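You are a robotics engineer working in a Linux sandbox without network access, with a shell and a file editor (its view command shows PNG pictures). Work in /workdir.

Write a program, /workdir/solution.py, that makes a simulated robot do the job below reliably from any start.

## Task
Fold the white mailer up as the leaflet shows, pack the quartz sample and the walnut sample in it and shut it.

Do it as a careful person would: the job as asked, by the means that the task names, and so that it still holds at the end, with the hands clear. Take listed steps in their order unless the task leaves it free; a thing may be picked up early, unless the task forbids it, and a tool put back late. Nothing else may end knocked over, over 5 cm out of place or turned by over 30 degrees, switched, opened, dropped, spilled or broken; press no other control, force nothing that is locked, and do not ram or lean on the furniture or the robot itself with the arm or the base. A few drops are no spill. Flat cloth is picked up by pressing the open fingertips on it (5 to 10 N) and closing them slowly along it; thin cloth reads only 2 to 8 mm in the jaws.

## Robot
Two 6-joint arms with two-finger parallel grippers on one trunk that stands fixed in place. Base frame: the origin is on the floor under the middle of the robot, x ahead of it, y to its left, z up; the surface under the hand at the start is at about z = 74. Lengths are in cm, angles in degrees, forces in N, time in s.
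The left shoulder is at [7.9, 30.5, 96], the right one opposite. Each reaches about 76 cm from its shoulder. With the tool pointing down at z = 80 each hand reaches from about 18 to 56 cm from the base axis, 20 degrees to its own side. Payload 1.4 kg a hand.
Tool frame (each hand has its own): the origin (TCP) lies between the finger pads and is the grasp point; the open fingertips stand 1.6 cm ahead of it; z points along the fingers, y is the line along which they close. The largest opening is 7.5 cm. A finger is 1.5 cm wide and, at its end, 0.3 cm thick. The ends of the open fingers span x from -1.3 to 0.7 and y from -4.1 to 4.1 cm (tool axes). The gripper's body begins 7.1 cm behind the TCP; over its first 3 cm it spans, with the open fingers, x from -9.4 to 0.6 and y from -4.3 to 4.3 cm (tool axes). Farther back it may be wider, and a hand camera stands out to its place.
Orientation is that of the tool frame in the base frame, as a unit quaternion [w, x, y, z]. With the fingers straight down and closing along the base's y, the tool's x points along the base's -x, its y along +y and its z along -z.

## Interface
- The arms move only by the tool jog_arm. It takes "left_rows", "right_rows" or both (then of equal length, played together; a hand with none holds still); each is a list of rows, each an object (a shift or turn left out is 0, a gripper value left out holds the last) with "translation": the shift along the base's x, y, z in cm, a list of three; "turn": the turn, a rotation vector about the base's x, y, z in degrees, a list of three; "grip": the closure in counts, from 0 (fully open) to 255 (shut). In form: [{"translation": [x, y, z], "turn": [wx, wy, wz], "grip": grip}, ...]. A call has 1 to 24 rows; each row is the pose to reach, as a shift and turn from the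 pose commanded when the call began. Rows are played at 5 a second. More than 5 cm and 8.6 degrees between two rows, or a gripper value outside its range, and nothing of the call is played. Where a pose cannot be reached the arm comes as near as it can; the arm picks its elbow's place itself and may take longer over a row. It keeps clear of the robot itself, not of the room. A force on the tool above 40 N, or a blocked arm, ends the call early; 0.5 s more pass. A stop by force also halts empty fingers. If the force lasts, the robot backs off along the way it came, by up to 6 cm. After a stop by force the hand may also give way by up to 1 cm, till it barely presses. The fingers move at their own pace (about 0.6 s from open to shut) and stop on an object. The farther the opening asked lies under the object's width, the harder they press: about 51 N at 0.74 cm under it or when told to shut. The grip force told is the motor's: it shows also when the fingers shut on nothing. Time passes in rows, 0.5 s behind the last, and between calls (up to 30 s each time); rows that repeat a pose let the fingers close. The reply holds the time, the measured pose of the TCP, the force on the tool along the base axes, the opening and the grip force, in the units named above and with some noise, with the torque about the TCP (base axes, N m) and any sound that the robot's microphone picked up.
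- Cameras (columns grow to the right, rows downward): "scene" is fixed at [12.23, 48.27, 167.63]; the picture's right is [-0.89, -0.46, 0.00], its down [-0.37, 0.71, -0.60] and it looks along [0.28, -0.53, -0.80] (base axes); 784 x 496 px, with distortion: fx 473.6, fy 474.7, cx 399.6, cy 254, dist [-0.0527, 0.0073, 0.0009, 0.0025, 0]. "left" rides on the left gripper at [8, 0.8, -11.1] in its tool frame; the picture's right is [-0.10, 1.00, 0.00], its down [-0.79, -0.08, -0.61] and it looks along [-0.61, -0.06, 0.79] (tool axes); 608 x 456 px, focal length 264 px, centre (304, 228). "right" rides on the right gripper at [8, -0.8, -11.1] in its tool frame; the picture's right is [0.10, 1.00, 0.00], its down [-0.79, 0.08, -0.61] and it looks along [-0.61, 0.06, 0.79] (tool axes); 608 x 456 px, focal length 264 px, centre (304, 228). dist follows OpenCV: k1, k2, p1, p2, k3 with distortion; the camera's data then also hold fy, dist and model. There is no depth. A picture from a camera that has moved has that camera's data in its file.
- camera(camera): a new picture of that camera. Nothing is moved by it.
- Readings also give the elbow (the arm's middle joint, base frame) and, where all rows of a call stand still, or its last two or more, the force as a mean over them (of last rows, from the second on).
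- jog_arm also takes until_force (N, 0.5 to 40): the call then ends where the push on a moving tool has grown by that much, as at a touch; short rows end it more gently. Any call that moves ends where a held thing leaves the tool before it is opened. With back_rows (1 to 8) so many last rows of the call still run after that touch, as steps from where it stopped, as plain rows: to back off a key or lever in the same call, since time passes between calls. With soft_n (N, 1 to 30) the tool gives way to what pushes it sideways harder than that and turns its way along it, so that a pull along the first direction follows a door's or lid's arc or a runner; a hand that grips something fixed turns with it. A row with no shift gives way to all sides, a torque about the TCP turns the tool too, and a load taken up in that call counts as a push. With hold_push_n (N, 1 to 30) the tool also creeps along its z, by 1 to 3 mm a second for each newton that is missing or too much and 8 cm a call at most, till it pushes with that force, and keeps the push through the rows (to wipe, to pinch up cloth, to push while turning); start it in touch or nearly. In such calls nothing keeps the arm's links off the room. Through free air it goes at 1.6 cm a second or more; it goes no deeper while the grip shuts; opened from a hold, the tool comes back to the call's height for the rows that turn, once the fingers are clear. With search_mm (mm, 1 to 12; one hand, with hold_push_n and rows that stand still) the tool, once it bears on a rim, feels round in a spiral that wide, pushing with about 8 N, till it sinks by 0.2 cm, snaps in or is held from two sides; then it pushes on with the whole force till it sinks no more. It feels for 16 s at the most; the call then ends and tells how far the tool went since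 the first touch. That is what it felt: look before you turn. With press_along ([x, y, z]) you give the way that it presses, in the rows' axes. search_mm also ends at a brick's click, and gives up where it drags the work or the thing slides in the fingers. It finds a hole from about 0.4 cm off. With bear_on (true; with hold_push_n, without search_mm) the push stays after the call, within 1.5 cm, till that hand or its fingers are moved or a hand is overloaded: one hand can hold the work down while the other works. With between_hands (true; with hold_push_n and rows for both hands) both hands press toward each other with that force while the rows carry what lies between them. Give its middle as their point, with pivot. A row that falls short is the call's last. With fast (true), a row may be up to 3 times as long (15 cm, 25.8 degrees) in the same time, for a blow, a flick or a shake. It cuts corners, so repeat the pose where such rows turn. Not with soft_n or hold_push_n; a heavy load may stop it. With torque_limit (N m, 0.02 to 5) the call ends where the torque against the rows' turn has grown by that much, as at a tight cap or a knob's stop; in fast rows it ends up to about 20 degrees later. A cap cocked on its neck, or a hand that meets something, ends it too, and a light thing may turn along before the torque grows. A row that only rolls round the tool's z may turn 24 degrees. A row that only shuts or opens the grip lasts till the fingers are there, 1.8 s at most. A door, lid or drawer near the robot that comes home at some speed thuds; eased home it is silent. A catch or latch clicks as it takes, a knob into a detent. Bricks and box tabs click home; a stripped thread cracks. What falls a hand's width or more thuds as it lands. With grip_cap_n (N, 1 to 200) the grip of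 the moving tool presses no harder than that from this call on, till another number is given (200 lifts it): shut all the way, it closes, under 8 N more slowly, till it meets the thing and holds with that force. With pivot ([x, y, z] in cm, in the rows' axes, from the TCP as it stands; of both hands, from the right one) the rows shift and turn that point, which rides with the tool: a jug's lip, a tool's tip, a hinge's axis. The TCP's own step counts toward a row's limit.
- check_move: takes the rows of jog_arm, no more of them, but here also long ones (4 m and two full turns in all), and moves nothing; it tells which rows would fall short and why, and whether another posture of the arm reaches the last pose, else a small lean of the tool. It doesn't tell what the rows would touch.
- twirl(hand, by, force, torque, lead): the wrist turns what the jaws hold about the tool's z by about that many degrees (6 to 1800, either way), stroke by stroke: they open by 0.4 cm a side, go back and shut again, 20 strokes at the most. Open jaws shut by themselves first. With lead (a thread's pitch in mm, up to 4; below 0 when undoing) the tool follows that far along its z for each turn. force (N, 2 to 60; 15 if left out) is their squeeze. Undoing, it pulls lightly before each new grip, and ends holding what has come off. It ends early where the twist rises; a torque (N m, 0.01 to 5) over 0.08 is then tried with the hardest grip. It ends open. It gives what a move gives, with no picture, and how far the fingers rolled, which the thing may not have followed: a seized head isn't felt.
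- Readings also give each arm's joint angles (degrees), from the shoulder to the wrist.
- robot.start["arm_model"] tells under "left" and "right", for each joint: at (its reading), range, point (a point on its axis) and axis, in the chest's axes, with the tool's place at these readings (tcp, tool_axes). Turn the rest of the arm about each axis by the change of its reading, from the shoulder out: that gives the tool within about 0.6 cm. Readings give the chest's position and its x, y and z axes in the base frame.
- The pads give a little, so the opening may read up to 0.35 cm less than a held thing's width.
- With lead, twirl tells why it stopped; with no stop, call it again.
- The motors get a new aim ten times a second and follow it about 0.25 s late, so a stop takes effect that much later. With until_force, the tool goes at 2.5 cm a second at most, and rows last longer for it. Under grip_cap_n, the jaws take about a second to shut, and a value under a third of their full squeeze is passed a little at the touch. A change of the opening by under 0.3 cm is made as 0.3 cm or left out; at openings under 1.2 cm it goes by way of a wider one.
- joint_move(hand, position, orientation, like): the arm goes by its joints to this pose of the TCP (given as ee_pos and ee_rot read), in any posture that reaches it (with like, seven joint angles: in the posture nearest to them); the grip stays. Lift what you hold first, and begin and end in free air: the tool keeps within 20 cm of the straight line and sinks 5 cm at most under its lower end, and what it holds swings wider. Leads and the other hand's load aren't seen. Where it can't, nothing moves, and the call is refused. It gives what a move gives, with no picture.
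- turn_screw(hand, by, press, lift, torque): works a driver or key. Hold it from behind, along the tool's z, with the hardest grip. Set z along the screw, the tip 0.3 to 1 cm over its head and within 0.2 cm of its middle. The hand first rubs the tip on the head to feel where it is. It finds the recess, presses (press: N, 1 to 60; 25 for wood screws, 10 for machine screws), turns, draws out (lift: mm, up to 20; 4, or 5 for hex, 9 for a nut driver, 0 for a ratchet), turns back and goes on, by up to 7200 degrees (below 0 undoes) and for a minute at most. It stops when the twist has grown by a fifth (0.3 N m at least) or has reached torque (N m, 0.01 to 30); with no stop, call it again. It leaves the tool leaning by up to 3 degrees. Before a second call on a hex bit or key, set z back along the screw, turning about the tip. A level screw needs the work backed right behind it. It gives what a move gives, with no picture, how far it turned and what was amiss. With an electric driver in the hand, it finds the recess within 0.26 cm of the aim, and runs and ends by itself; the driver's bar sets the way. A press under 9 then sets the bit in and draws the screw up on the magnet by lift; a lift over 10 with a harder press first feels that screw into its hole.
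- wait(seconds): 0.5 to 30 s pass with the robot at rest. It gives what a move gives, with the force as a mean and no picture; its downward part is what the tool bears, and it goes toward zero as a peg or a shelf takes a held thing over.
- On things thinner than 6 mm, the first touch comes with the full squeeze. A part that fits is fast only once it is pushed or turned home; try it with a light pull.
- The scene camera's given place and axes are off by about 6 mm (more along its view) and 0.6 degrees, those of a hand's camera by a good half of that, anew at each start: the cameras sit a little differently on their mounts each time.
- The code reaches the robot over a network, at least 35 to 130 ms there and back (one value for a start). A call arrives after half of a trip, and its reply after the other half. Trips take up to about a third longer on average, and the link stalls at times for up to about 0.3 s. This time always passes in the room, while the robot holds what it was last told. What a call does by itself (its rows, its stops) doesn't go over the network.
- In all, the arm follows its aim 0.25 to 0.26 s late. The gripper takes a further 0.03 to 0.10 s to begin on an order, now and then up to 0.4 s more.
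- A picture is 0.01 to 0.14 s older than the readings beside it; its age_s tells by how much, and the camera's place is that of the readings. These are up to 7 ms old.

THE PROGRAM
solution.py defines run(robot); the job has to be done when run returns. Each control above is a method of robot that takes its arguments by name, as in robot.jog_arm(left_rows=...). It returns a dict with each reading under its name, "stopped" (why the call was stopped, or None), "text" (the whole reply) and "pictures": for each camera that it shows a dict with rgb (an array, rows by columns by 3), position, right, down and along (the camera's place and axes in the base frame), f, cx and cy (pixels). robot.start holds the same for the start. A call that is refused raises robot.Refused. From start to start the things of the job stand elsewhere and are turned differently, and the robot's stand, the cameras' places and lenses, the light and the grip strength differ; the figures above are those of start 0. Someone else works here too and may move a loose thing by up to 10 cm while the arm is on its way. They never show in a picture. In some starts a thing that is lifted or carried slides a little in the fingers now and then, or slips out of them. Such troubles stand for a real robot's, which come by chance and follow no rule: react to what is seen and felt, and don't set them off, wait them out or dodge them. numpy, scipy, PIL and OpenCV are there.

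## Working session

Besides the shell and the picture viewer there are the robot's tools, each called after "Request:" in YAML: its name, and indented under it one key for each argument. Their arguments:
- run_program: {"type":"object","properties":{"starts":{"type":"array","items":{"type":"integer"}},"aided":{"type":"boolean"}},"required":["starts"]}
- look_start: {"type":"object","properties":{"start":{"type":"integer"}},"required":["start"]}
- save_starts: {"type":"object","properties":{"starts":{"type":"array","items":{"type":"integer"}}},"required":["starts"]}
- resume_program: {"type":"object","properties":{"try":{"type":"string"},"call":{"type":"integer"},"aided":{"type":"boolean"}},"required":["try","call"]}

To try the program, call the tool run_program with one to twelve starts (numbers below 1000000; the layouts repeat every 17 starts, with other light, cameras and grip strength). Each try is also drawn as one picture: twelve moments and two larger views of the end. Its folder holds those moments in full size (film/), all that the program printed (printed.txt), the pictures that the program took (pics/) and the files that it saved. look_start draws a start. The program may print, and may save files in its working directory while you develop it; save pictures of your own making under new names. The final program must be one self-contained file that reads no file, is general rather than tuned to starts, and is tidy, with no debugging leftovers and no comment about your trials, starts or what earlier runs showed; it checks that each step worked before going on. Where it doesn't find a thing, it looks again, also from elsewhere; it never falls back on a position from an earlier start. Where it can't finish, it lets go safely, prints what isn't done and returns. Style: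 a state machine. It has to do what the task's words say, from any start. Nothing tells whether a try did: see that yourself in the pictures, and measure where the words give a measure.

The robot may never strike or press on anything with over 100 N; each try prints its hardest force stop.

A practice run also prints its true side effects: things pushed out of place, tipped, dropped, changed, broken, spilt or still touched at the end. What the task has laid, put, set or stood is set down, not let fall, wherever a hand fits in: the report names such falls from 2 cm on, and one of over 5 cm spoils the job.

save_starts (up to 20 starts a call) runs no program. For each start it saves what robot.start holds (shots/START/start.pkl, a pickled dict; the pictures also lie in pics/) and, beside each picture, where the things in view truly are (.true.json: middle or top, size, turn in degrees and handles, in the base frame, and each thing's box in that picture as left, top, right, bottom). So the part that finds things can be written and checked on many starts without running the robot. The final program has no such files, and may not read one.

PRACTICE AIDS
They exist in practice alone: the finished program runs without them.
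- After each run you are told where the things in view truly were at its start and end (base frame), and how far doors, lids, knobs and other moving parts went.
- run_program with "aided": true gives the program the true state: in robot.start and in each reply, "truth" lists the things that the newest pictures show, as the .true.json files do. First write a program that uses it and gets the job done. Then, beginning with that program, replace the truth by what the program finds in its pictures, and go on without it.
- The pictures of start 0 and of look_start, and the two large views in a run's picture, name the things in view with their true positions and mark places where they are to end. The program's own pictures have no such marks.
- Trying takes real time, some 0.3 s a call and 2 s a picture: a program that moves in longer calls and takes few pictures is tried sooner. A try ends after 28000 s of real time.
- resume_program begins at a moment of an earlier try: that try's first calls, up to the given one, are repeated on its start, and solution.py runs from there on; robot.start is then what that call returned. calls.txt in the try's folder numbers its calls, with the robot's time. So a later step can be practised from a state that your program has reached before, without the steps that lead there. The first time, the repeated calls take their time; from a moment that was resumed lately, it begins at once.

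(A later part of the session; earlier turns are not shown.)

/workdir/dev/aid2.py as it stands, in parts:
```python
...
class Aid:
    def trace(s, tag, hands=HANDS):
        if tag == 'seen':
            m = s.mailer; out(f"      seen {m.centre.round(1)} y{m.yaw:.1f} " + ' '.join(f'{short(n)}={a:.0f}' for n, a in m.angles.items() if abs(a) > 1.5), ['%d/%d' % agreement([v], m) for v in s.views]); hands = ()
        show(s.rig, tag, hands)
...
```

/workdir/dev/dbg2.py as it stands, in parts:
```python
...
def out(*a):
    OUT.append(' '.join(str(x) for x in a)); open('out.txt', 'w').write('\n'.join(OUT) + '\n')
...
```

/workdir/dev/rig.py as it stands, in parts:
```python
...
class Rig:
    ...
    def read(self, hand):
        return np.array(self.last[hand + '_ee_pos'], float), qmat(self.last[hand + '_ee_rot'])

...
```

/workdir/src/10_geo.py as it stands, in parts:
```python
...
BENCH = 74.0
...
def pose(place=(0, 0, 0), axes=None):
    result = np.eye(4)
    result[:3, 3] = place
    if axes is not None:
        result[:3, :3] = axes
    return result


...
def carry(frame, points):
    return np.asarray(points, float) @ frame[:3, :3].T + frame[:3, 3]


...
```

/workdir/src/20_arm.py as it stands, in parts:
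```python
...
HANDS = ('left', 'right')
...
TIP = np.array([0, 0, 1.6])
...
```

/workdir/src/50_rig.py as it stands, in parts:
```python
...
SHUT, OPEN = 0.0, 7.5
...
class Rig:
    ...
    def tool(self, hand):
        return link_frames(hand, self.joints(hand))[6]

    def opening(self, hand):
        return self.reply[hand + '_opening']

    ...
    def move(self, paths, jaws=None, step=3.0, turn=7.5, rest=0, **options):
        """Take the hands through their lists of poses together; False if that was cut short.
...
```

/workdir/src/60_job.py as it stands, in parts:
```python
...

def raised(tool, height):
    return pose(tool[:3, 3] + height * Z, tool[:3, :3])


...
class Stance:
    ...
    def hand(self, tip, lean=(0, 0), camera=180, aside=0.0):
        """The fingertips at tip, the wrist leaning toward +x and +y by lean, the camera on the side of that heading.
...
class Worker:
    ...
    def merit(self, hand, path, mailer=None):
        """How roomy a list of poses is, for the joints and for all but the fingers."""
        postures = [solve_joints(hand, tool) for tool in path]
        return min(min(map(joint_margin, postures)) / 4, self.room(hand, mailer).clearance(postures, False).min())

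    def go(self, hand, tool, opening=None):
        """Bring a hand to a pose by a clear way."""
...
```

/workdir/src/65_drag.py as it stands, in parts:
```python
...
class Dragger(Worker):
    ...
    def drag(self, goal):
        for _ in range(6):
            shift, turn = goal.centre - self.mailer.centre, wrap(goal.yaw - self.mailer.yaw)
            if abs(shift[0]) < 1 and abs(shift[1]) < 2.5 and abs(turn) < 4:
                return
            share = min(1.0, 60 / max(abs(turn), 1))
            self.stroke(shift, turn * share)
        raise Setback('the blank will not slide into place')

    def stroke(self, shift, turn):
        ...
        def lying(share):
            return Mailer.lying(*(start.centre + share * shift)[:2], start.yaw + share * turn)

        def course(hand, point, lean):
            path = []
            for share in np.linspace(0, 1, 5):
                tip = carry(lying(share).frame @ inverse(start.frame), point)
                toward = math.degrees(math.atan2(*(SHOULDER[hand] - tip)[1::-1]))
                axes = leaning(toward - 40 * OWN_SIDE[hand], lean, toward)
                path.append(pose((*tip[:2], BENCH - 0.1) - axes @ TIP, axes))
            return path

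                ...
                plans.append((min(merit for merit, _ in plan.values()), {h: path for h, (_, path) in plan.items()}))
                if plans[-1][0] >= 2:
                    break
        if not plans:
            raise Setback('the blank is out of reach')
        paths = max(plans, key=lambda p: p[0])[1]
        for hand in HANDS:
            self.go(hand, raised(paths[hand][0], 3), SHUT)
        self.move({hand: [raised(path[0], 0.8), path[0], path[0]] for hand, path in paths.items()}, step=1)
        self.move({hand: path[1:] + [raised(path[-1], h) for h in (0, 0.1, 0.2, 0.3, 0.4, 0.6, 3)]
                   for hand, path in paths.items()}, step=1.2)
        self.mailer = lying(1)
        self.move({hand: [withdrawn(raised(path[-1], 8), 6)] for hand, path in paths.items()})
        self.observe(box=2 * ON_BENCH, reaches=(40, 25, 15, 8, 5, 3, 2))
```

```bash
cd /workdir && cat dev/dbg2.py dev/aid2.py dev/c2.py dev/o2.py dev/lab2.py b.sh o.sh
```

```text
# ---- dev only
import pickle
LOG = []; OUT = []
KNOWN = ('stopped','text','time_s','pictures','truth','chest position','chest axes','taken')
def out(*a):
    OUT.append(' '.join(str(x) for x in a)); open('out.txt', 'w').write('\n'.join(OUT) + '\n')
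np.set_printoptions(suppress=True, precision=2, linewidth=220)
class Spy:
    def __init__(s, robot): s.r = robot; s.start = robot.start; s.Refused = robot.Refused; s.n = 0; s.truth = {t['name']: t for t in robot.start.get('truth') or []}; s.fresh = set(s.truth); s.t = 0; s.rig = None
    def __getattr__(s, name):
        def f(**k):
            r = getattr(s.r, name)(**k); s.n += 1; s.t = r.get('time_s', s.t)
            if r.get('truth') is not None: s.fresh = {t['name'] for t in r['truth']}; s.truth.update({t['name']: t for t in r['truth']})
            LOG.append(dict(kind=name, n=s.n, args={a: b for a, b in k.items() if not a.endswith('rows')}, reply=dict(r), rows={a: b[-1] for a, b in k.items() if a.endswith('rows')}, command=dict(s.rig.command) if s.rig else None))
            if name != 'camera':
                extra = {a: b for a, b in r.items() if a not in KNOWN and not any(a.endswith(e) for e in ('ee_pos','ee_rot','contact_force','moment','opening','grasp_force','joint angles','elbow','mean force',"tool's z of"))}
                if extra or r.get('stopped'): out('   !', s.n, r.get('stopped'), str(extra)[:300])
            return r
        return f
TN = {'front wall':'front','back wall':'back','lid':'lid','tuck flap':'tuck'}
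for _w, _t in (('right','+'),('left','-')):
    TN.update({f'{_w} front ear':'front ear'+_t, f'{_w} back ear':'back ear'+_t, f'{_w} outer wall':'outer'+_t, f'{_w} wall top':'rim'+_t, f'{_w} inner wall':'inner'+_t, f'{_w} lid wing':'wing'+_t})
def short(n): return ''.join(w[0] for w in n[:-1].split()) + n[-1] if n[-1] in '+-' else n
def true_angles(T): return {TN[n[13:]]: t['now'] for n, t in T.items() if 'now' in t and n[13:] in TN}
def true_mailer(T):
    m = T['white mailer']; return Mailer.lying(*m['centre'][:2], m['yaw'], true_angles(T))
def show(g, tag='', hands=()):
    s = g.robot; m = s.truth.get('white mailer'); txt = ''
    if m: txt = f"{m['centre']} y{m['yaw']} t{m['tilt']}{'' if 'white mailer' in s.fresh else '?'} " + ' '.join(f"{short(TN[n[13:]])}={t['now']:.0f}{'' if n in s.fresh else '?'}" for n, t in s.truth.items() if 'now' in t and abs(t['now']) > 1.5)
    for h in hands: txt += f" | {h[0]} off{(g.tool(h)[:3,3]-g.target[h][:3,3]).round(1)} F{g.force(h).round()} o{g.opening(h)}"
    out(f'[{s.n} t={s.t:.0f}] {tag}: {txt}')
def dev_run(robot, main):
    spy = Spy(robot); LOG.append(dict(kind='start', n=0, reply=dict(robot.start)))
    try: main(spy)
    finally: pickle.dump(LOG, open('log.pkl', 'wb'))
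EDGES={48.6:22.7,41.5:18.2,53.5:18,43.6:23.5,48.4:32,39.0:23,40.3:23.5,42.5:23,45.5:28,46.0:27,31.3:18.3,38.2:19,38.3:25,44.4:27.5,39.6:18.5,44.5:21.3,49.9:23.5}
class Aid:
    def trace(s, tag, hands=HANDS):
        if tag == 'seen':
            m = s.mailer; out(f"      seen {m.centre.round(1)} y{m.yaw:.1f} " + ' '.join(f'{short(n)}={a:.0f}' for n, a in m.angles.items() if abs(a) > 1.5), ['%d/%d' % agreement([v], m) for v in s.views]); hands = ()
        show(s.rig, tag, hands)
    def begin(s):
        robot = s.rig.robot; robot.rig = s.rig
        for h in HANDS: s.park(h)
        s.rig.look('scene'); T = robot.truth; s.mailer = true_mailer(T)
        s.edge = EDGES[min(EDGES, key=lambda k: abs(k - s.mailer.centre[0]))]
        s.fixtures = [(pose((78, -45, 89)), np.array([(21,30,0),(-21,30,0),(-21,-30,0),(21,-30,0)], float), 30)]
        s.calibrate(); out(s.rig.calibration.errors[:2].round(1))
    def save(s):
        LOG.append(dict(kind='state', n=s.rig.robot.n, reply={})); out('SAVE', s.rig.robot.n)
        state = dict(errors=s.rig.calibration.errors.round(3).tolist(), frame=s.mailer.frame.round(5).tolist(), angles={k: round(float(a), 1) for k, a in s.mailer.angles.items()}, edge=s.edge, command={h: c.round(5).tolist() for h, c in s.rig.command.items()}, target={h: c.round(5).tolist() for h, c in s.rig.target.items()}, jaws={h: float(j) for h, j in s.rig.jaws.items()}, samples={k: f.round(4).tolist() for k, f in s.samples.items()})
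        open(f'state{s.rig.robot.n}.txt', 'w').write('STATE=' + repr(state) + '\n')
    def restore(s):
        s.rig.robot.rig = s.rig; s.rig.calibration = Calibration(np.array(STATE['errors'])); s.mailer = Mailer(np.array(STATE['frame']), STATE['angles']); s.edge = STATE['edge']
        s.rig.command = {h: np.array(c) for h, c in STATE['command'].items()}; s.rig.target = {h: np.array(c) for h, c in STATE['target'].items()}; s.rig.jaws = STATE['jaws']; s.samples = {k: np.array(f) for k, f in STATE['samples'].items()}
        s.fixtures = [(pose((78, -45, 89)), np.array([(21,30,0),(-21,30,0),(-21,-30,0),(21,-30,0)], float), 30)]
def run(robot):
    def guarded(spy):
        try: main(spy)
        except Exception as e:
            import traceback; out('FAIL', repr(e), [f'{t.name}:{t.lineno}' for t in traceback.extract_tb(e.__traceback__)][2:])
            for c in CAMERAS: spy.camera(camera=c)
    dev_run(robot, guarded)
class Exp(WallFolder, Dragger):
    def pinch_test(self):
        at, K, F = self.crosswise()
        pivot = at.local((self.edge, self.mailer.centre[1], BENCH))[0]; tilt = 14; X0 = 3.2
        h = (X0 - pivot) * math.tan(math.radians(tilt)) + 0.15
        def jaws(r, a, z, roll=0):
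            c, s = cos_sin(a); T = at.hand((X0, -FLOOR_Y - r*c, z + r*s), (0, -(90 - a)), 180)
            return turned(at.axes[:, 1] * np.linalg.det(at.axes), carry(T, TIP), -roll) @ T
        self.go(F, jaws(9.5, 17, h - 1.8, tilt), 4.0)
        presses = [[at.hand((pivot - 4, y, z), (lean, t), camera) for z in (3, 0.3 - 4*math.tan(math.radians(tilt)) - 0.25)]
                   for lean in (15, 28, 40) for y in (0, 3) for t in (0, 12) for camera in (90, -90)]
        above, down = max(presses, key=lambda path: min(2.5, self.merit(K, path)))
        self.go(K, above, SHUT); self.move({K: [down]}, step=0.7, rest=2); self.trace('tipped'); self.rig.look(F)
        self.move({F: [jaws(3.0, 17, h - 1.2, tilt)]}, step=1); self.trace('in')
        self.move({}, {F: SHUT}, rest=4); self.trace('pinched')
        self.move({K: [above, withdrawn(above, 8)]}, step=1.5); self.rig.look(F); self.park(K); self.rig.look('scene'); self.trace('held')
        self.move({F: [jaws(3.0, 25, 0.3)]}, step=1, turn=4); self.trace('down')
        self.save()
        def wall(r, a): 
            c, s = cos_sin(a); R = axes_from(at.axes @ [0, c, -s], at.axes @ [-1, 0, 0]); return pose(at.point((X0, -FLOOR_Y - r*c, 0.15 + r*s)) - R @ TIP, R)
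        last = 25
        for a, dwell in ((32, 10), (60, 10), (105, 10), (105, 30)):
            self.move({F: [wall(3, b) for b in np.linspace(last, a, 8)]}, turn=4); self.trace(f'at {a}', [F]); self.rig.wait(dwell); self.trace(f'held {a}', [F])
            last = max(22, 0.58 * a)
            self.move({F: [wall(3, b) for b in np.linspace(a, last, 5)]}, turn=7); self.move({}, {F: 3.0}, rest=2); self.trace('open', [F]); self.rig.look('scene')
            self.move({}, {F: SHUT}, rest=3)
        self.move({}, {F: 3.0}, rest=2); self.move({F: [withdrawn(self.rig.target[F], 8)]}); self.trace('end')
def main(robot):
    J = type('J', (Aid, Exp), {})(robot); J.begin()
    yaw = 0 if abs(wrap(J.mailer.yaw)) < 90 else 180
    J.drag(Mailer.lying(np.clip(38, J.edge + 12, J.edge + 16), -4 if yaw == 0 else 4, yaw)); J.save()
    J.pinch_test()
import sys,glob,pickle,time
for _f in sorted(glob.glob('/workdir/src/[1-5]*.py')): exec(compile(open(_f).read(),_f,'exec'))
exec(open('/workdir/dev/dbg2.py').read())
def load(pat):
    return pickle.load(open(sorted(glob.glob(f'/workdir/runs/{pat}*'))[-1]+'/log.pkl','rb'))
class Fake:
    def __init__(s,start): s.start=start
def views_of(L,cal=None):
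    g=Rig(Fake(L[0]['reply'])); V=[]; T={t['name']:t for t in L[0]['reply'].get('truth') or []}
    if cal: g.calibration=cal
    for e in L[1:]:
        r=e['reply']; T.update({t['name']:t for t in r.get('truth') or []})
        if e['kind']=='camera':
            c=e['args']['camera']; v=g.view(c,r['pictures'][c]); v.n=e['n']; v.truth=dict(T); v.reply=g.reply; V.append(v)
        elif 'left_ee_pos' in r: g.reply=r
    return V
def overlay(v,m,scale=1,reach=3):
    im=cv2.resize(v.rgb,None,fx=scale,fy=scale,interpolation=cv2.INTER_CUBIC); c=cv2.resize(v.clear,None,fx=scale,fy=scale)
    im[cv2.morphologyEx((c>.5).astype('u1'),cv2.MORPH_GRADIENT,np.ones((2,2)))>0]=(0,120,255)
    e=Edges(v,m); o,s=e.search(reach)
    for p,a,b in zip(e.pixels,o,s): cv2.circle(im,tuple((((p+.5)*scale-.5)*16).astype(int)),24,(0,200,0) if b>.5 and abs(a)<1.5 else (255,200,0) if b>.5 else (255,0,0),-1,cv2.LINE_AA,4)
    cv2.putText(im,f'{getattr(v,"n","")} {v.camera}',(4,14),0,.5,(255,0,255),1)
    return im
def sheet(ims,cols=2,name='a.png',scale=1):
    h=max(i.shape[0] for i in ims); w=max(i.shape[1] for i in ims); M=np.zeros((h*-(-len(ims)//cols),w*cols,3),'u1')
    for k,i in enumerate(ims): M[k//cols*h:k//cols*h+i.shape[0],k%cols*w:k%cols*w+i.shape[1]]=i
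    cv2.imwrite('/workdir/pics/'+name,cv2.resize(M,None,fx=scale,fy=scale,interpolation=cv2.INTER_AREA)[...,::-1])
import sys,glob; sys.path.insert(0,'/workdir/dev')
import sim
for _f in sorted(glob.glob('/workdir/src/[1-8]*.py')): exec(compile(open(_f).read(),_f,'exec'))
np.set_printoptions(suppress=True,precision=1,linewidth=200)
def short(n): return ''.join(w[0] for w in n[:-1].split()) + n[-1] if n[-1] in '+-' else n
class Lab:
    views=(); tags=None; quiet=False
    def setup(s,S,edge):
        s.S=S; s.edge=edge; s.sync()
    def sync(s):
        c,R,q=s.S.state(); s.mailer=Mailer(pose(c,R),q)
    def observe(s,*a,**k): s.sync(); s.trace('seen')
    def trace(s,tag):
        S=s.S; c,R,q=S.state(); yaw=math.degrees(math.atan2(R[1,0],R[0,0]))
        if not s.quiet: print(f'{tag}: c{c} y{yaw:.0f} t{math.degrees(math.acos(min(1,R[2,2]))):.0f} '+' '.join(f'{short(n)}={a:.0f}' for n,a in q.items() if abs(a)>2.5),
          '|',' '.join(f'{a[0]+a[a.index("."):] if "." in a else short(a)}/{short(b) if "." not in b else b}={v:.0f}' for (a,b),v in S.touch.items() if v>0.5))
        S.touch={}
        if s.views and (s.tags is None or tag in s.tags): S.snap(tag,s.views)
def lab(cls,edge,c,yaw,angles={},views=(),tags=None,**k):
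    S=sim.Sim(edge=edge,c=c,yaw=yaw,angles=angles,**k); J=type('J',(Lab,cls),{})(S); J.setup(S,edge); J.views=views; J.tags=tags; return J
def attempt(J,*steps):
    try:
        for f in steps: f()
    except Setback as e:
        import traceback; print('SETBACK',e,J.rig.reply['stopped'],[(k,v) for k,v in J.rig.reply.items() if 'reach' in k],[f'{t.name}:{t.lineno}' for t in traceback.extract_tb(e.__traceback__)][1:]); J.tags=None; J.trace('failed')
    if J.S.frames: J.S.sheet()
#!/bin/bash
# b.sh experiment [statefile]
cd /workdir; cat src/[1-8]*.py dev/dbg2.py dev/aid2.py $2 dev/$1.py > solution.py; python -c "exec(open('solution.py').read())"
#!/bin/bash
cd /workdir; n=$(ls -d runs/* | tail -1 | cut -c6-8); for d in runs/${n}_*; do echo "== $d"; cat $d/out.txt; done; date
```

```bash
cd /workdir && cat dev/sim.py dev/shape.py; ls runs; ls pics | head -50
```

```text
"""Local stand-in for the robot, for designing motions (dev only)."""
import mujoco, math, numpy as np, cv2
for _f in ('base','kin','shape'): exec(open(f'/workdir/dev/{_f}.py').read())
KP=np.array([300,300,280,13,15,10.]); KV=np.array([25,25,18,1.5,1.5,0.8]); FR=[0.4,0.6,0.6,0.1,0.08,0.04]
def S(v,k=0.01): return ' '.join(f'{x*k:.6g}' for x in np.ravel(v))
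def finger_pts(s,a,b):
    prof={0:(1.6,-0.6,0.6,0.3),1:(-2,-4.0,0.65,1.15),2:(-5.6,-8.5,0.7,2.4),3:(-7.1,-9.4,0.7,2.5)}
    P=[]
    for i in (a,b):
        z,x0,x1,t=prof[i]
        for x in (x0,x1): P+=[(x,s*(0 if i<2 else 0.2),z),(x,s*t,z)]
    return np.array(P)
def build(edge,c,yaw,kc,mu):
    A=''; B=''; act=''
    for s in (1,-1):
        for k in range(3): A+=f'<mesh name="f{s}{k}" vertex="{S(finger_pts(s,k,k+1))}"/>'
    for h,bit in (('left',2),('right',4)):
        J=lambda i,ax:f'<joint name="{h}{i}" axis="{ax}" armature="{0.05 if i<3 else 0.004}" frictionloss="{FR[i]}" damping="{KV[i]}"/>'
        G=lambda n,rest,m=0.05:f'<geom name="{h}.{n}" group="{1 if n in ("upper","j1","fore") else 0}" {rest} mass="{m}" contype="{bit}" conaffinity="{9+(6-bit)}" friction="{mu[0]}"/>'
        fing=''
        for s in (1,-1):
            fing+=f'<body name="{h}f{s}" gravcomp="1"><joint name="{h}f{s}" type="slide" axis="0 {s} 0" range="-0.001 0.0375" armature="0.3" damping="60"/>'+''.join(G(f'f{"+" if s>0 else "-"}{k}',f'type="mesh" mesh="f{s}{k}"',0.02) for k in range(3))+'</body>'
        cy=0.008 if h=='left' else -0.008
        B+=f'''<body pos="{S(BASE[h])}" gravcomp="1">{J(0,"0 0 1")}{G("j1",'type="sphere" size="0.03"')}
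<body pos="{L0/100} 0 0" gravcomp="1">{J(1,"0 1 0")}{G("upper",f'type="capsule" size="0.033" fromto="0 0 0 0 0 {L1/100}"',1)}
<body pos="0 0 {L1/100}" gravcomp="1">{J(2,"0 1 0")}{G("fore",f'type="capsule" size="0.032" fromto="-0.05 0 0.02 0 0 {L2/100}"',0.8)}
<body pos="0 0 {L2/100}" gravcomp="1">{J(3,"0 1 0")}{G("link4",'type="capsule" size="0.028" fromto="0 0 0 -0.055 0 0.035"',0.1)}{G("motor",f'type="cylinder" size="0.03" fromto="-0.03 0 {L3/100} -0.083 0 {L3/100}"',0.3)}
<body pos="0 0 {L3/100}" gravcomp="1">{J(4,"-1 0 0")}{G("wrist",'type="capsule" size="0.03" fromto="0 0 -0.005 0 0 0.035"',0.3)}
<body gravcomp="1">{J(5,"0 0 1")}<inertial pos="0 0 0.06" mass="0.2" diaginertia="1e-4 1e-4 1e-4"/><body name="{h}" pos="{S(-WRIST)}" gravcomp="1">
{G("cyl",'type="cylinder" size="0.031" fromto="-0.0445 0 -0.14 -0.0445 0 -0.10"')}{G("body",'type="box" size="0.05 0.043 0.012" pos="-0.044 0 -0.083"')}
{G("stalk",f'type="capsule" size="0.005" fromto="-0.014 0 -0.126 0.087 {cy} -0.123"',0.01)}{G("cam",f'type="sphere" size="0.016" pos="0.087 {cy} -0.123"',0.02)}{fing}
</body></body></body></body></body></body></body>'''
        for i in range(6): act+=f'<position name="{h}{i}" joint="{h}{i}" kp="{KP[i]}"/>'
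        for s in (1,-1): act+=f'<position name="{h}f{s}" joint="{h}f{s}" kp="12000" forcerange="-25 25"/>'
    def panel(n):
        nonlocal A
        par,pt,d,poly=PANELS[n]; V=[(x,y,z) for x,y in poly for z in (-THICK/2,THICK/2)]
        A+=f'<mesh name="{n}" vertex="{S(V)}"/>'
        P=np.array(poly); area=abs(np.cross(P,np.roll(P,1,0)).sum())/2 if False else abs((P[:,0]*np.roll(P[:,1],1)-P[:,1]*np.roll(P[:,0],1)).sum())/2
        if par:
            along=P@np.array([d[1],-d[0]]); near=np.abs((P-pt)@np.array(d))<0.2; ln=np.ptp(along[near])
            j=f'<joint name="{n}" pos="{S([*pt,0])}" axis="{d[1]} {-d[0]} 0" range="-0.02 3.1" stiffness="{kc*ln}" damping="{0.0004*ln}" armature="1e-4" frictionloss="{0.00015*ln}" solreflimit="0.004 1"/>'
            head=f'<body name="{n}">'
        else:
            j='<joint name="floor" type="free" armature="1e-4"/>'; head=f'<body name="{n}" pos="{S([*c,BENCH+THICK/2])}" euler="0 0 {math.radians(yaw)}">'
        return head+j+f'<geom name="{n}" type="mesh" mesh="{n}" mass="{area*5e-5}" contype="1" conaffinity="15" friction="{mu[2]}"/>'+''.join(panel(k) for k in PANELS if PANELS[k][0]==n)+'</body>'
    box=panel('floor')
    smp=''.join(f'<body name="{n}" pos="0.5 {y} 0.749"><joint name="{n}" type="free"/><geom name="{n}" type="box" size="0.05 0.025 0.009" mass="{m}" contype="1" conaffinity="15" friction="0.5"/></body>' for n,y,m in (('quartz',0.5,0.2),('walnut',-0.5,0.06)))
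    eq=''.join(f'<joint joint1="{h}f1" joint2="{h}f-1" solref="0.003 1"/>' for h in ('left','right'))
    return f'''<mujoco><compiler angle="radian"/><option timestep="0.001" integrator="implicitfast" cone="elliptic" impratio="10"/>
<default><geom solref="0.002 1" solimp="0.99 0.999 0.0005"/></default><asset>{A}</asset><worldbody>
<geom name="bench" type="box" size="0.35 0.65 0.02" pos="{edge/100+0.35} 0 0.72" contype="8" conaffinity="0" friction="{mu[1]}"/>
<geom name="platform" group="1" type="box" size="0.1 0.4 0.02" pos="0.057 0 0.835" contype="8" conaffinity="0"/>{B}{box}{smp}</worldbody><equality>{eq}</equality><actuator>{act}</actuator></mujoco>'''
def q_sim(q):
    a=np.radians(q); a[2]-=math.radians(ELBOW_OFF); a[3]+=math.radians(ELBOW_OFF); return a
class Sim:
    class Refused(Exception): pass
    def __init__(s,edge=23,c=(38,0),yaw=0,kc=0.0255,mu=(1.0,0.65,0.4),angles={},hands=None,frac=0.6):
        s.m=mujoco.MjModel.from_xml_string(build(edge,c,yaw,kc,mu)); s.d=mujoco.MjData(s.m); s.frac=frac
        s.hn=[n for n in PANELS if n!='floor']; s.ha=np.array([s.m.joint(n).qposadr[0] for n in s.hn])
        for n,a in angles.items():
            i=s.m.joint(n).qposadr[0]; s.d.qpos[i]=s.m.qpos_spring[i]=math.radians(a)
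        s.cmd=hands or {'left':(np.array([31,33,96.]),DOWN),'right':(np.array([31,-33,96.]),DOWN)}
        s.qa={h:np.array([s.m.joint(f'{h}{i}').qposadr[0] for i in range(6)]) for h in s.cmd}
        s.ca={h:np.array([s.m.actuator(f'{h}{i}').id for i in range(6)]) for h in s.cmd}
        s.open={}
        for h in s.cmd:
            s.d.qpos[s.qa[h]]=s.d.ctrl[s.ca[h]]=q_sim(ik(h,*s.cmd[h])); s.open[h]=7.5
            for k in (1,-1): s.d.joint(f'{h}f{k}').qpos[0]=s.d.actuator(f'{h}f{k}').ctrl[0]=0.0375
        s.touch={}; s.frames=[]; s.run(0.1); s.start=s.reply()
    def pose(s,h): b=s.d.body(h); return b.xpos*100,b.xmat.reshape(3,3).copy()
    def wrench(s,h):
        jp=np.zeros((3,s.m.nv)); jr=jp.copy(); mujoco.mj_jacBody(s.m,s.d,jp,jr,s.m.body(h).id)
        da=[s.m.joint(f'{h}{i}').dofadr[0] for i in range(6)]
        tau=KP*(s.d.qpos[s.qa[h]]-s.d.ctrl[s.ca[h]])+KV*s.d.qvel[da]
        return np.linalg.lstsq(np.vstack([jp,jr])[:,da].T,tau,rcond=1e-3)[0]
    def run(s,T):
        f=np.zeros(6)
        for _ in range(int(round(T/0.02))):
            for h in s.open:
                for k in (1,-1):
                    a=s.d.actuator(f'{h}f{k}'); a.ctrl[0]+=np.clip(s.open[h]/200-a.ctrl[0],-0.00125,0.00125)
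            mujoco.mj_step(s.m,s.d,20)
            q=s.d.qpos[s.ha]; r=s.m.qpos_spring[s.ha]
            s.m.qpos_spring[s.ha]=r+(np.maximum(s.frac*q,np.minimum(r,q+0.17))-r)*0.02/2.8
            acc={}
            for i in range(s.d.ncon):
                c=s.d.contact[i]; a,b=sorted((s.m.geom(c.geom1).name,s.m.geom(c.geom2).name),key=lambda n:'.' not in n)
                if '.' in a or 'platform' in (a,b) or (s.cardcard and 'bench' not in (a,b)):
                    mujoco.mj_contactForce(s.m,s.d,i,f); acc[a,b]=acc.get((a,b),0)+f[0]
            for k,v in acc.items(): s.touch[k]=max(s.touch.get(k,0),v)
    cardcard=False
    def state(s):
        b=s.d.body('floor'); R=b.xmat.reshape(3,3)
        return b.xpos*100,R.copy(),dict(zip(s.hn,np.degrees(s.d.qpos[s.ha])))
    def reply(s,stopped=None):
        r={'stopped':stopped,'time_s':round(s.d.time,1),'pictures':{}}
        for h in s.cmd:
            p,R=s.pose(h); q=Rot.from_matrix(R).as_quat(); w=s.wrench(h)
            r.update({h+'_ee_pos':p.round(2).tolist(),h+'_ee_rot':[q[3],*q[:3]],h+'_contact_force':w[:3].round(1).tolist(),h+'_moment':w[3:].round(2).tolist(),
              h+'_opening':round(100*(s.d.joint(h+'f1').qpos[0]+s.d.joint(h+'f-1').qpos[0]),2),h+'_grasp_force':abs(s.d.actuator(h+'f1').force[0])})
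        r['state']=s.state()
        return r
    def wait(s,seconds): s.run(seconds); return s.reply()
    def jog_arm(s,left_rows=None,right_rows=None,until_force=None,grip_cap_n=None,**kw):
        rows={h:r for h,r in (('left',left_rows),('right',right_rows)) if r}; c0=dict(s.cmd)
        f0={h:s.wrench(h)[:3] for h in rows}
        for h in rows:
            if grip_cap_n:
                for k in (1,-1): s.m.actuator(f'{h}f{k}').forcerange[:]=[-min(51,grip_cap_n),min(51,grip_cap_n)]
        for k in range(len(next(iter(rows.values())))):
            tgt={}; n=10
            for h in rows:
                row=rows[h][k]; P=(c0[h][0]+row['translation'],rotv(row['turn'])@c0[h][1])
                if margin(h,*P)<0:
                    s.run(0.5); r=s.reply(); r[h+' hand out of reach']=f'row {k+1} {P[0].round(1)} {None if ik(h,*P) is None else ik(h,*P).round()}'; return r
                if until_force: n=max(n,int(np.linalg.norm(P[0]-s.cmd[h][0])/2.5/0.02))
                tgt[h]=(s.d.ctrl[s.ca[h]].copy(),q_sim(ik(h,*P))); s.cmd[h]=P
                if 'grip' in row: s.open[h]=7.5*(1-row['grip']/255)-(0.6 if row['grip']==255 else 0)
            for i in range(1,n+1):
                for h,(a,b) in tgt.items(): s.d.ctrl[s.ca[h]]=a+(b-a)*i/n
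                s.run(0.02)
                for h in rows:
                    F=s.wrench(h)[:3]
                    if np.linalg.norm(F)>40 or (until_force and np.linalg.norm(F-f0[h])>until_force):
                        for g in rows: s.cmd[g]=s.pose(g); s.d.ctrl[s.ca[g]]=s.d.qpos[s.qa[g]]
                        s.run(0.5); return s.reply('force')
        s.run(0.5); return s.reply()
    def render(s,az,el,dist=200,look=None,W=300,H=250,f=1300):
        look=(s.state()[0]+[0,0,7]) if look is None else np.array(look,float)
        a,e=math.radians(az),math.radians(el); z=-np.array([math.cos(a)*math.cos(e),math.sin(a)*math.cos(e),math.sin(e)])
        x=unit(np.cross(z,[0,0,1])); y=np.cross(z,x); U,V=np.meshgrid((np.arange(W)-W/2)/f,(np.arange(H)-H/2)/f)
        D=z+U[...,None]*x+V[...,None]*y; D/=np.linalg.norm(D,axis=-1,keepdims=True)
        gid=np.zeros(W*H,'i4'); t=np.zeros(W*H); N=np.zeros(W*H*3)
        mujoco.mj_multiRay(s.m,s.d,(look-z*dist)/100,D.ravel(),np.array([1,0,0,0,0,0],"u1"),1,-1,gid,t,N,W*H,10.)
        col=np.zeros((s.m.ngeom+1,3)); col[-1]=40
        for i in range(s.m.ngeom):
            n=s.m.geom(i).name; col[i]=(110,150,255) if n[:5]=='left.' else (255,130,110) if n[:6]=='right.' else (170,130,80) if n=='bench' else (90,90,90) if n=='platform' else (120,220,120) if n in('quartz','walnut') else (255,255,245)
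        N=N.reshape(H,W,3); sh=0.45+0.3*np.abs((N*D).sum(-1))+0.25*np.abs(N@unit([0.3,0.5,0.8])); gid=gid.reshape(H,W)
        im=col[gid]*sh[...,None]; im[1:][gid[1:]!=gid[:-1]]*=0.5; im[:,1:][gid[:,1:]!=gid[:,:-1]]*=0.5
        return np.ascontiguousarray(im.clip(0,255).astype('u1'))
    def snap(s,tag,views):
        for v in views:
            im=s.render(*v); cv2.putText(im,tag,(3,12),0,0.4,(255,255,0),1); s.frames.append(im)
    def sheet(s,name='s.png',cols=4):
        F=s.frames+[s.frames[0]*0]*(-len(s.frames)%cols)
        cv2.imwrite('/workdir/pics/'+name,np.vstack([np.hstack(F[i:i+cols]) for i in range(0,len(F),cols)])[...,::-1])

# ---- the mailer's blank: x to the right, y toward the lid, in cm
THICK = 0.3
BENCH = 74.0


def mirrored(points, sx, sy=1):
    return [(sx * x, sy * y) for x, y in points]


def both_halves(points):
    return points + mirrored(points, -1)[::-1]


def make_panels():
    """For each panel its parent, a point on its crease, the way it points when flat, and its outline."""
    ear = [(9.49, 5.98), (14.4, 5.98), (14.8, 6.4), (14.8, 10.2), (12.25, 11.62), (9.49, 11.8)]
    wing = [(8.75, 12.15), (9.5, 12.2), (10.5, 12.65), (11.5, 13.3), (12.5, 14.4), (14.17, 16.9), (14.17, 20.45),
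            (8.75, 22.35)]
    tuck = [(8.3, 22.9), (8.3, 26.32), (7.98, 27.52), (7.1, 28.4), (5.9, 28.72)]
    panels = {
        'floor': (None, (0, 0), (0, 1), both_halves([(9.85, -5.66), (9.85, 5.66)])),
        'front': ('floor', (0, -5.66), (0, -1), both_halves([(9.6, -5.66), (9.6, -12.0)])),
        'back': ('floor', (0, 5.66), (0, 1), both_halves([(9.6, 5.66), (9.6, 11.95)])),
        'lid': ('back', (0, 11.95), (0, 1), both_halves([(8.8, 11.95), (8.8, 22.9)])),
        'tuck': ('lid', (0, 22.9), (0, 1), both_halves(tuck)),
    }
    for s, tag in ((1, '+'), (-1, '-')):
        def strip(x0, y0, x1, y1):
            return mirrored([(x0, -y0), (x1, -y1), (x1, y1), (x0, y0)], s)
        panels['front ear' + tag] = ('front', (s * 9.49, 0), (s, 0), mirrored(ear, s, -1))
        panels['back ear' + tag] = ('back', (s * 9.49, 0), (s, 0), mirrored(ear, s))
        panels['outer' + tag] = ('floor', (s * 9.85, 0), (s, 0), strip(9.85, 5.84, 16.15, 5.84))
        panels['rim' + tag] = ('outer' + tag, (s * 16.15, 0), (s, 0), strip(16.15, 5.44, 16.82, 5.44))
        panels['inner' + tag] = ('rim' + tag, (s * 16.82, 0), (s, 0), strip(16.82, 5.44, 23.0, 5.12))
        panels['wing' + tag] = ('lid', (s * 8.75, 0), (s, 0), mirrored(wing, s))
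    return panels


PANELS = make_panels()
002_start15
003_start15
004_start15
005_start15
006_start15
007_start15
008_start15
009_start15
010_start15
011_start15
012_start15
013_start15
014_start15
015_start9
016_start4
017_start9
018_start15
019_start15
020_start9
021_start9
022_start11
022_start16
022_start3
023_start11
023_start16
023_start3
024_start8
a.png
leaf.png
m0.png
m1.png
m2.png
s.png
```

View /workdir/start0/pics/000_scene.png

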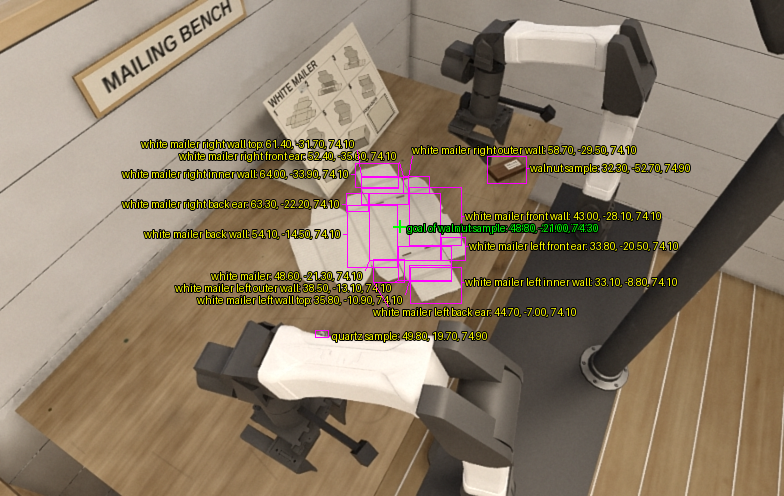

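```bash
cd /workdir && python - <<'E'
import re
p='src/65_drag.py'; s=open(p).read()
s=s.replace("path.append(pose((*tip[:2], BENCH - 0.1) - axes @ TIP, axes))","path.append(pose((*tip[:2], BENCH - 0.4) - axes @ TIP, axes))")
old=s[s.index("        self.move({hand: [raised(path[0], 0.8)"):s.index("        self.mailer = lying(1)")]
new='''        self.move({hand: [raised(path[0], 1.2), path[0], path[0]] for hand, path in paths.items()}, step=1)
        self.move({hand: path[1:] for hand, path in paths.items()}, step=1.2)
        rig = self.rig
        self.trace('dragged')
        self.move({hand: [moved(path[-1], rig.strain(hand) * (1, 1, 0))] for hand, path in paths.items()}, step=0.6)
        self.trace('more')
        ends = {hand: moved(rig.target[hand], -rig.strain(hand) * (1, 1, 0)) for hand in HANDS}
        self.move({hand: [raised(end, 0.3), raised(end, 1), raised(end, 3)] for hand, end in ends.items()}, step=1.2)
'''
s=s.replace(old,new)
s=s.replace("abs(shift[0]) < 1 and abs(shift[1]) < 2.5 and abs(turn) < 4","abs(shift[0]) < 1.2 and abs(shift[1]) < 3 and abs(turn) < 6")
open(p,'w').write(s)
p='src/60_job.py'; s=open(p).read()
s=s.replace('''def raised(tool, height):
    return pose(tool[:3, 3] + height * Z, tool[:3, :3])
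''','''def moved(tool, shift):
    return pose(tool[:3, 3] + shift, tool[:3, :3])


def raised(tool, height):
    return moved(tool, height * Z)
''')
open(p,'w').write(s)
p='src/50_rig.py'; s=open(p).read()
s=s.replace('''    def opening(self, hand):''','''    def strain(self, hand):
        """How far the fingertips are told to go beyond where they are."""
        return carry(self.target[hand], TIP) - carry(self.tool(hand), TIP)

    def opening(self, hand):''')
open(p,'w').write(s)
p='dev/c2.py'; s=open(p).read()
s=s.replace("presses = [[at.hand((pivot - 4, y, z), (lean, t), camera) for z in (3, 0.3 - 4*math.tan(math.radians(tilt)) - 0.25)]\n                   for lean in (15, 28, 40)","presses = [[at.hand((pivot - 3.5, y, z), (lean, t), camera) for z in (1.8, 0.3 - 3.5*math.tan(math.radians(tilt)) - 0.35)]\n                   for lean in (15, 25, 35, 45)")
s=s.replace("self.go(K, above, SHUT);","out('merit',self.merit(K,[above,down])); self.go(K, above, SHUT);")
open(p,'w').write(s)
p='dev/dbg2.py'; s=open(p).read()
s=s.replace("off{(g.tool(h)[:3,3]-g.target[h][:3,3]).round(1)}","s{g.strain(h).round(1)}")
s=s.replace("np.set_printoptions(suppress=True, precision=2, linewidth=220)","np.set_printoptions(suppress=True, precision=2, linewidth=220, formatter={'float_kind': lambda v: f'{v:.3g}'})")
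open(p,'w').write(s)
E
./b.sh c2 && echo ok
```

```text
ok
```

Request:
run_program:
  starts: [3,11,16]
  aided: true

```text
start 3: the program ran to its end; ended at 227 s after 93 calls; force stops 0; side effects: none; picture: runs/025_start3/film.png
truly, at the start (base frame, cm): white mailer middle [43.6, -1.7, 74.1], turned -167.0 degrees; quartz sample middle [47.6, 28.5, 74.9], turned 165.0 degrees; white mailer inside top [43.6, -2.1, 74.3], turned -167.0 degrees; walnut sample middle [44.5, -50.4, 74.9], turned -176.0 degrees; white mailer tuck flap middle [49.4, -26.8, 74.1], turned to -0.0 degrees (shut 90.0, open 0.0); white mailer right lid wing middle [36.8, -21.2, 74.1], turned to 0.0 degrees (shut 90.0, open 0.0)
truly, at the end (base frame, cm): white mailer middle [38.7, 4.3, 74.2], turned -173.0 degrees; quartz sample middle [47.6, 28.5, 74.9], turned 165.0 degrees; white mailer inside top [38.8, 3.9, 74.3], turned -173.0 degrees; walnut sample middle [44.5, -50.4, 74.9], turned -176.0 degrees; white mailer front wall middle [37.7, 13.0, 74.1], turned to 0.0 degrees (shut 90.0, open 0.0); white mailer left front ear middle [49.6, 14.3, 74.2], turned to 0.3 degrees (shut 90.0, open 0.0); white mailer left outer wall middle [51.6, 5.8, 74.2], turned to 0.3 degrees (shut 90.0, open 0.0); white mailer right front ear middle [25.8, 11.5, 74.2], turned to 0.0 degrees (shut 90.0, open 0.0); white mailer left wall top middle [55.1, 6.2, 74.2], turned to 0.0 degrees (shut 90.0, open 0.0); white mailer right outer wall middle [25.8, 2.8, 74.2], turned to 0.6 degrees (shut 90.0, open 0.0); white mailer left inner wall middle [58.5, 6.6, 74.2], turned to 0.0 degrees (shut 90.0, open 0.0); white mailer back wall middle [39.8, -4.5, 74.2], turned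 to -0.0 degrees (shut 90.0, open 0.0); white mailer left back ear middle [51.7, -2.9, 74.2], turned to 0.1 degrees (shut 90.0, open 0.0); white mailer right wall top middle [22.4, 2.4, 74.2], turned to -1.3 degrees (shut 90.0, open 0.0); white mailer right inner wall middle [19.0, 2.0, 74.1], turned to -1.4 degrees (shut 90.0, open 0.0); white mailer lid middle [40.8, -13.0, 74.1], turned to 0.0 degrees (shut 90.0, open 0.0)
truly, parts that move: white mailer tuck flap turns from 90 (shut) to 0 (open) degrees: -0 at the start, -0 to -0 on the way, 0 at the end; white mailer right lid wing turns from 90 (shut) to 0 (open) degrees: 0 at the start, 0 to 0.1 on the way, 0.1 at the end; white mailer right back ear turns from 90 (shut) to 0 (open) degrees: 0 at the start, 0 to 0.1 on the way, 0.1 at the end; white mailer lid turns from 90 (shut) to 0 (open) degrees: -0 at the start, -0 to -0 on the way, 0 at the end; white mailer right inner wall turns from 90 (shut) to 0 (open) degrees: -0 at the start, -6.7 to -0 on the way, -1.4 at the end; white mailer right wall top turns from 90 (shut) to 0 (open) degrees: -0 at the start, -9.4 to -0 on the way, -1.3 at the end; white mailer back wall turns from 90 (shut) to 0 (open) degrees: -0 at the start, -0.2 to -0 on the way, -0 at the end; white mailer right outer wall turns from 90 (shut) to 0 (open) degrees: -0 at the start, -7.5 to 0.6 on the way, 0.6 at the end

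start 11: the program ran to its end; ended at 239 s after 94 calls; force stops 0; side effects: none; picture: runs/025_start11/film.png
truly, at the start (base frame, cm): white mailer middle [38.2, -2.2, 74.1], turned -173.0 degrees; quartz sample middle [35.7, 31.2, 74.9], turned -27.0 degrees; white mailer inside top [38.2, -2.6, 74.3], turned -173.0 degrees; walnut sample middle [42.3, -41.6, 74.9], turned 35.0 degrees; white mailer right front ear middle [25.2, 4.9, 74.1], turned to -0.0 degrees (shut 90.0, open 0.0); white mailer right back ear middle [27.3, -12.3, 74.1], turned to 0.0 degrees (shut 90.0, open 0.0); white mailer right outer wall middle [25.3, -3.8, 74.1], turned to -0.0 degrees (shut 90.0, open 0.0); white mailer right lid wing middle [29.3, -20.9, 74.1], turned to 0.0 degrees (shut 90.0, open 0.0); white mailer front wall middle [37.1, 6.5, 74.1], turned to 0.0 degrees (shut 90.0, open 0.0); white mailer back wall middle [39.2, -11.0, 74.1], turned to -0.0 degrees (shut 90.0, open 0.0); white mailer right wall top middle [21.8, -4.2, 74.1], turned to -0.0 degrees (shut 90.0, open 0.0); white mailer right inner wall middle [18.4, -4.6, 74.1], turned to -0.0 degrees (shut 90.0, open 0.0); white mailer lid middle [40.3, -19.6, 74.1], turned to -0.0 degrees (shut 90.0, open 0.0); white mailer tuck flap middle [41.2, -27.8, 74.1], turned to -0.0 degrees (shut 90.0, open 0.0); white mailer left back ear middle [51.1, -9.4, 74.1], turned to 0.0 degrees (shut 90.0, open 0.0); white mailer left lid wing middle [51.2, -18.3, 74.1], turned to 0.0 degrees (shut 90.0, open 0.0)
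truly, at the end (base frame, cm): white mailer middle [35.2, 3.5, 74.2], turned -176.0 degrees; quartz sample middle [35.7, 31.2, 74.9], turned -27.0 degrees; white mailer inside top [35.2, 3.1, 74.3], turned -176.0 degrees; walnut sample middle [42.3, -41.6, 74.9], turned 35.0 degrees; white mailer front wall middle [34.6, 12.3, 74.1], turned to 0.0 degrees (shut 90.0, open 0.0); white mailer left front ear middle [46.6, 13.0, 74.2], turned to 0.3 degrees (shut 90.0, open 0.0); white mailer left outer wall middle [48.1, 4.4, 74.2], turned to 0.2 degrees (shut 90.0, open 0.0); white mailer right front ear middle [22.6, 11.4, 74.2], turned to 0.0 degrees (shut 90.0, open 0.0); white mailer left wall top middle [51.6, 4.6, 74.2], turned to 0.0 degrees (shut 90.0, open 0.0); white mailer right outer wall middle [22.2, 2.7, 74.2], turned to 0.2 degrees (shut 90.0, open 0.0); white mailer left inner wall middle [55.0, 4.8, 74.2], turned to 0.0 degrees (shut 90.0, open 0.0); white mailer back wall middle [35.7, -5.3, 74.2], turned to -0.1 degrees (shut 90.0, open 0.0); white mailer left back ear middle [47.7, -4.3, 74.2], turned to 0.2 degrees (shut 90.0, open 0.0); white mailer right back ear middle [23.8, -5.9, 74.2], turned to 0.1 degrees (shut 90.0, open 0.0); white mailer tuck flap middle [36.8, -22.1, 74.2], turned to 0.0 degrees (shut 90.0, open 0.0); white mailer lid middle [36.3, -13.9, 74.2], turned to 0.1 degrees (shut 90.0, open 0.0)
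truly, parts that move: white mailer right front ear turns from 90 (shut) to 0 (open) degrees: -0 at the start, -0 to -0 on the way, 0 at the end; white mailer right back ear turns from 90 (shut) to 0 (open) degrees: 0 at the start, 0 to 0.1 on the way, 0.1 at the end; white mailer right outer wall turns from 90 (shut) to 0 (open) degrees: -0 at the start, -3.8 to 0.2 on the way, 0.2 at the end; white mailer right lid wing turns from 90 (shut) to 0 (open) degrees: 0 at the start, 0 to 0.1 on the way, 0.1 at the end; white mailer front wall turns from 90 (shut) to 0 (open) degrees: 0 at the start, 0 to 0.1 on the way, 0 at the end; white mailer back wall turns from 90 (shut) to 0 (open) degrees: -0 at the start, -0.3 to -0 on the way, -0.1 at the end; white mailer right wall top turns from 90 (shut) to 0 (open) degrees: -0 at the start, -8.3 to -0 on the way, -1.2 at the end; white mailer right inner wall turns from 90 (shut) to 0 (open) degrees: -0 at the start, -8.4 to -0 on the way, -1.3 at the end

start 16: the program ran to its end; ended at 237 s after 93 calls; force stops 0; side effects: none; picture: runs/025_start16/film.png
truly, at the start (base frame, cm): white mailer middle [49.9, -3.8, 74.1], turned 6.0 degrees; quartz sample middle [33.2, 24.8, 74.9], turned -59.0 degrees; white mailer inside top [49.9, -3.4, 74.3], turned 6.0 degrees; walnut sample middle [42.0, -31.1, 74.9], turned 116.0 degrees; white mailer tuck flap middle [47.1, 21.8, 74.1], turned to -0.0 degrees (shut 90.0, open 0.0); white mailer left lid wing middle [37.0, 12.4, 74.1], turned to 0.0 degrees (shut 90.0, open 0.0); white mailer lid middle [48.0, 13.6, 74.1], turned to -0.0 degrees (shut 90.0, open 0.0)
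truly, at the end (base frame, cm): white mailer middle [39.5, -4.1, 74.2], turned -3.0 degrees; quartz sample middle [29.6, 25.4, 74.9], turned -87.0 degrees; white mailer inside top [39.5, -3.7, 74.3], turned -3.0 degrees; walnut sample middle [42.0, -31.1, 74.9], turned 116.0 degrees; white mailer front wall middle [39.0, -12.8, 74.2], turned to 0.0 degrees (shut 90.0, open 0.0); white mailer right front ear middle [51.0, -13.3, 74.2], turned to 0.1 degrees (shut 90.0, open 0.0); white mailer right outer wall middle [52.4, -4.7, 74.2], turned to 0.2 degrees (shut 90.0, open 0.0); white mailer left front ear middle [27.0, -12.1, 74.2], turned to 0.1 degrees (shut 90.0, open 0.0); white mailer right wall top middle [55.9, -4.9, 74.2], turned to -0.0 degrees (shut 90.0, open 0.0); white mailer left outer wall middle [26.5, -3.4, 74.2], turned to 0.1 degrees (shut 90.0, open 0.0); white mailer right inner wall middle [59.3, -5.1, 74.2], turned to 0.0 degrees (shut 90.0, open 0.0); white mailer back wall middle [39.9, 4.7, 74.2], turned to -0.0 degrees (shut 90.0, open 0.0); white mailer right back ear middle [51.9, 4.0, 74.2], turned to 0.0 degrees (shut 90.0, open 0.0); white mailer left wall top middle [23.0, -3.2, 74.2], turned to -1.4 degrees (shut 90.0, open 0.0); white mailer left back ear middle [27.9, 5.2, 74.2], turned to 0.2 degrees (shut 90.0, open 0.0); white mailer left inner wall middle [19.6, -3.0, 74.0], turned to -1.4 degrees (shut 90.0, open 0.0)
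truly, parts that move: white mailer tuck flap turns from 90 (shut) to 0 (open) degrees: -0 at the start, -0 to -0 on the way, 0 at the end; white mailer left lid wing turns from 90 (shut) to 0 (open) degrees: 0 at the start, 0 to 0.1 on the way, 0.1 at the end; white mailer lid turns from 90 (shut) to 0 (open) degrees: -0 at the start, -0 to -0 on the way, 0 at the end; white mailer left front ear turns from 90 (shut) to 0 (open) degrees: -0 at the start, -0 to 0.1 on the way, 0.1 at the end; white mailer left inner wall turns from 90 (shut) to 0 (open) degrees: 0 at the start, -8.3 to 0 on the way, -1.4 at the end; white mailer left wall top turns from 90 (shut) to 0 (open) degrees: 0 at the start, -11 to 0 on the way, -1.4 at the end; white mailer front wall turns from 90 (shut) to 0 (open) degrees: 0 at the start, 0 to 0 on the way, 0 at the end; white mailer left outer wall turns from 90 (shut) to 0 (open) degrees: -0 at the start, -5.9 to 0.1 on the way, 0.1 at the end
```

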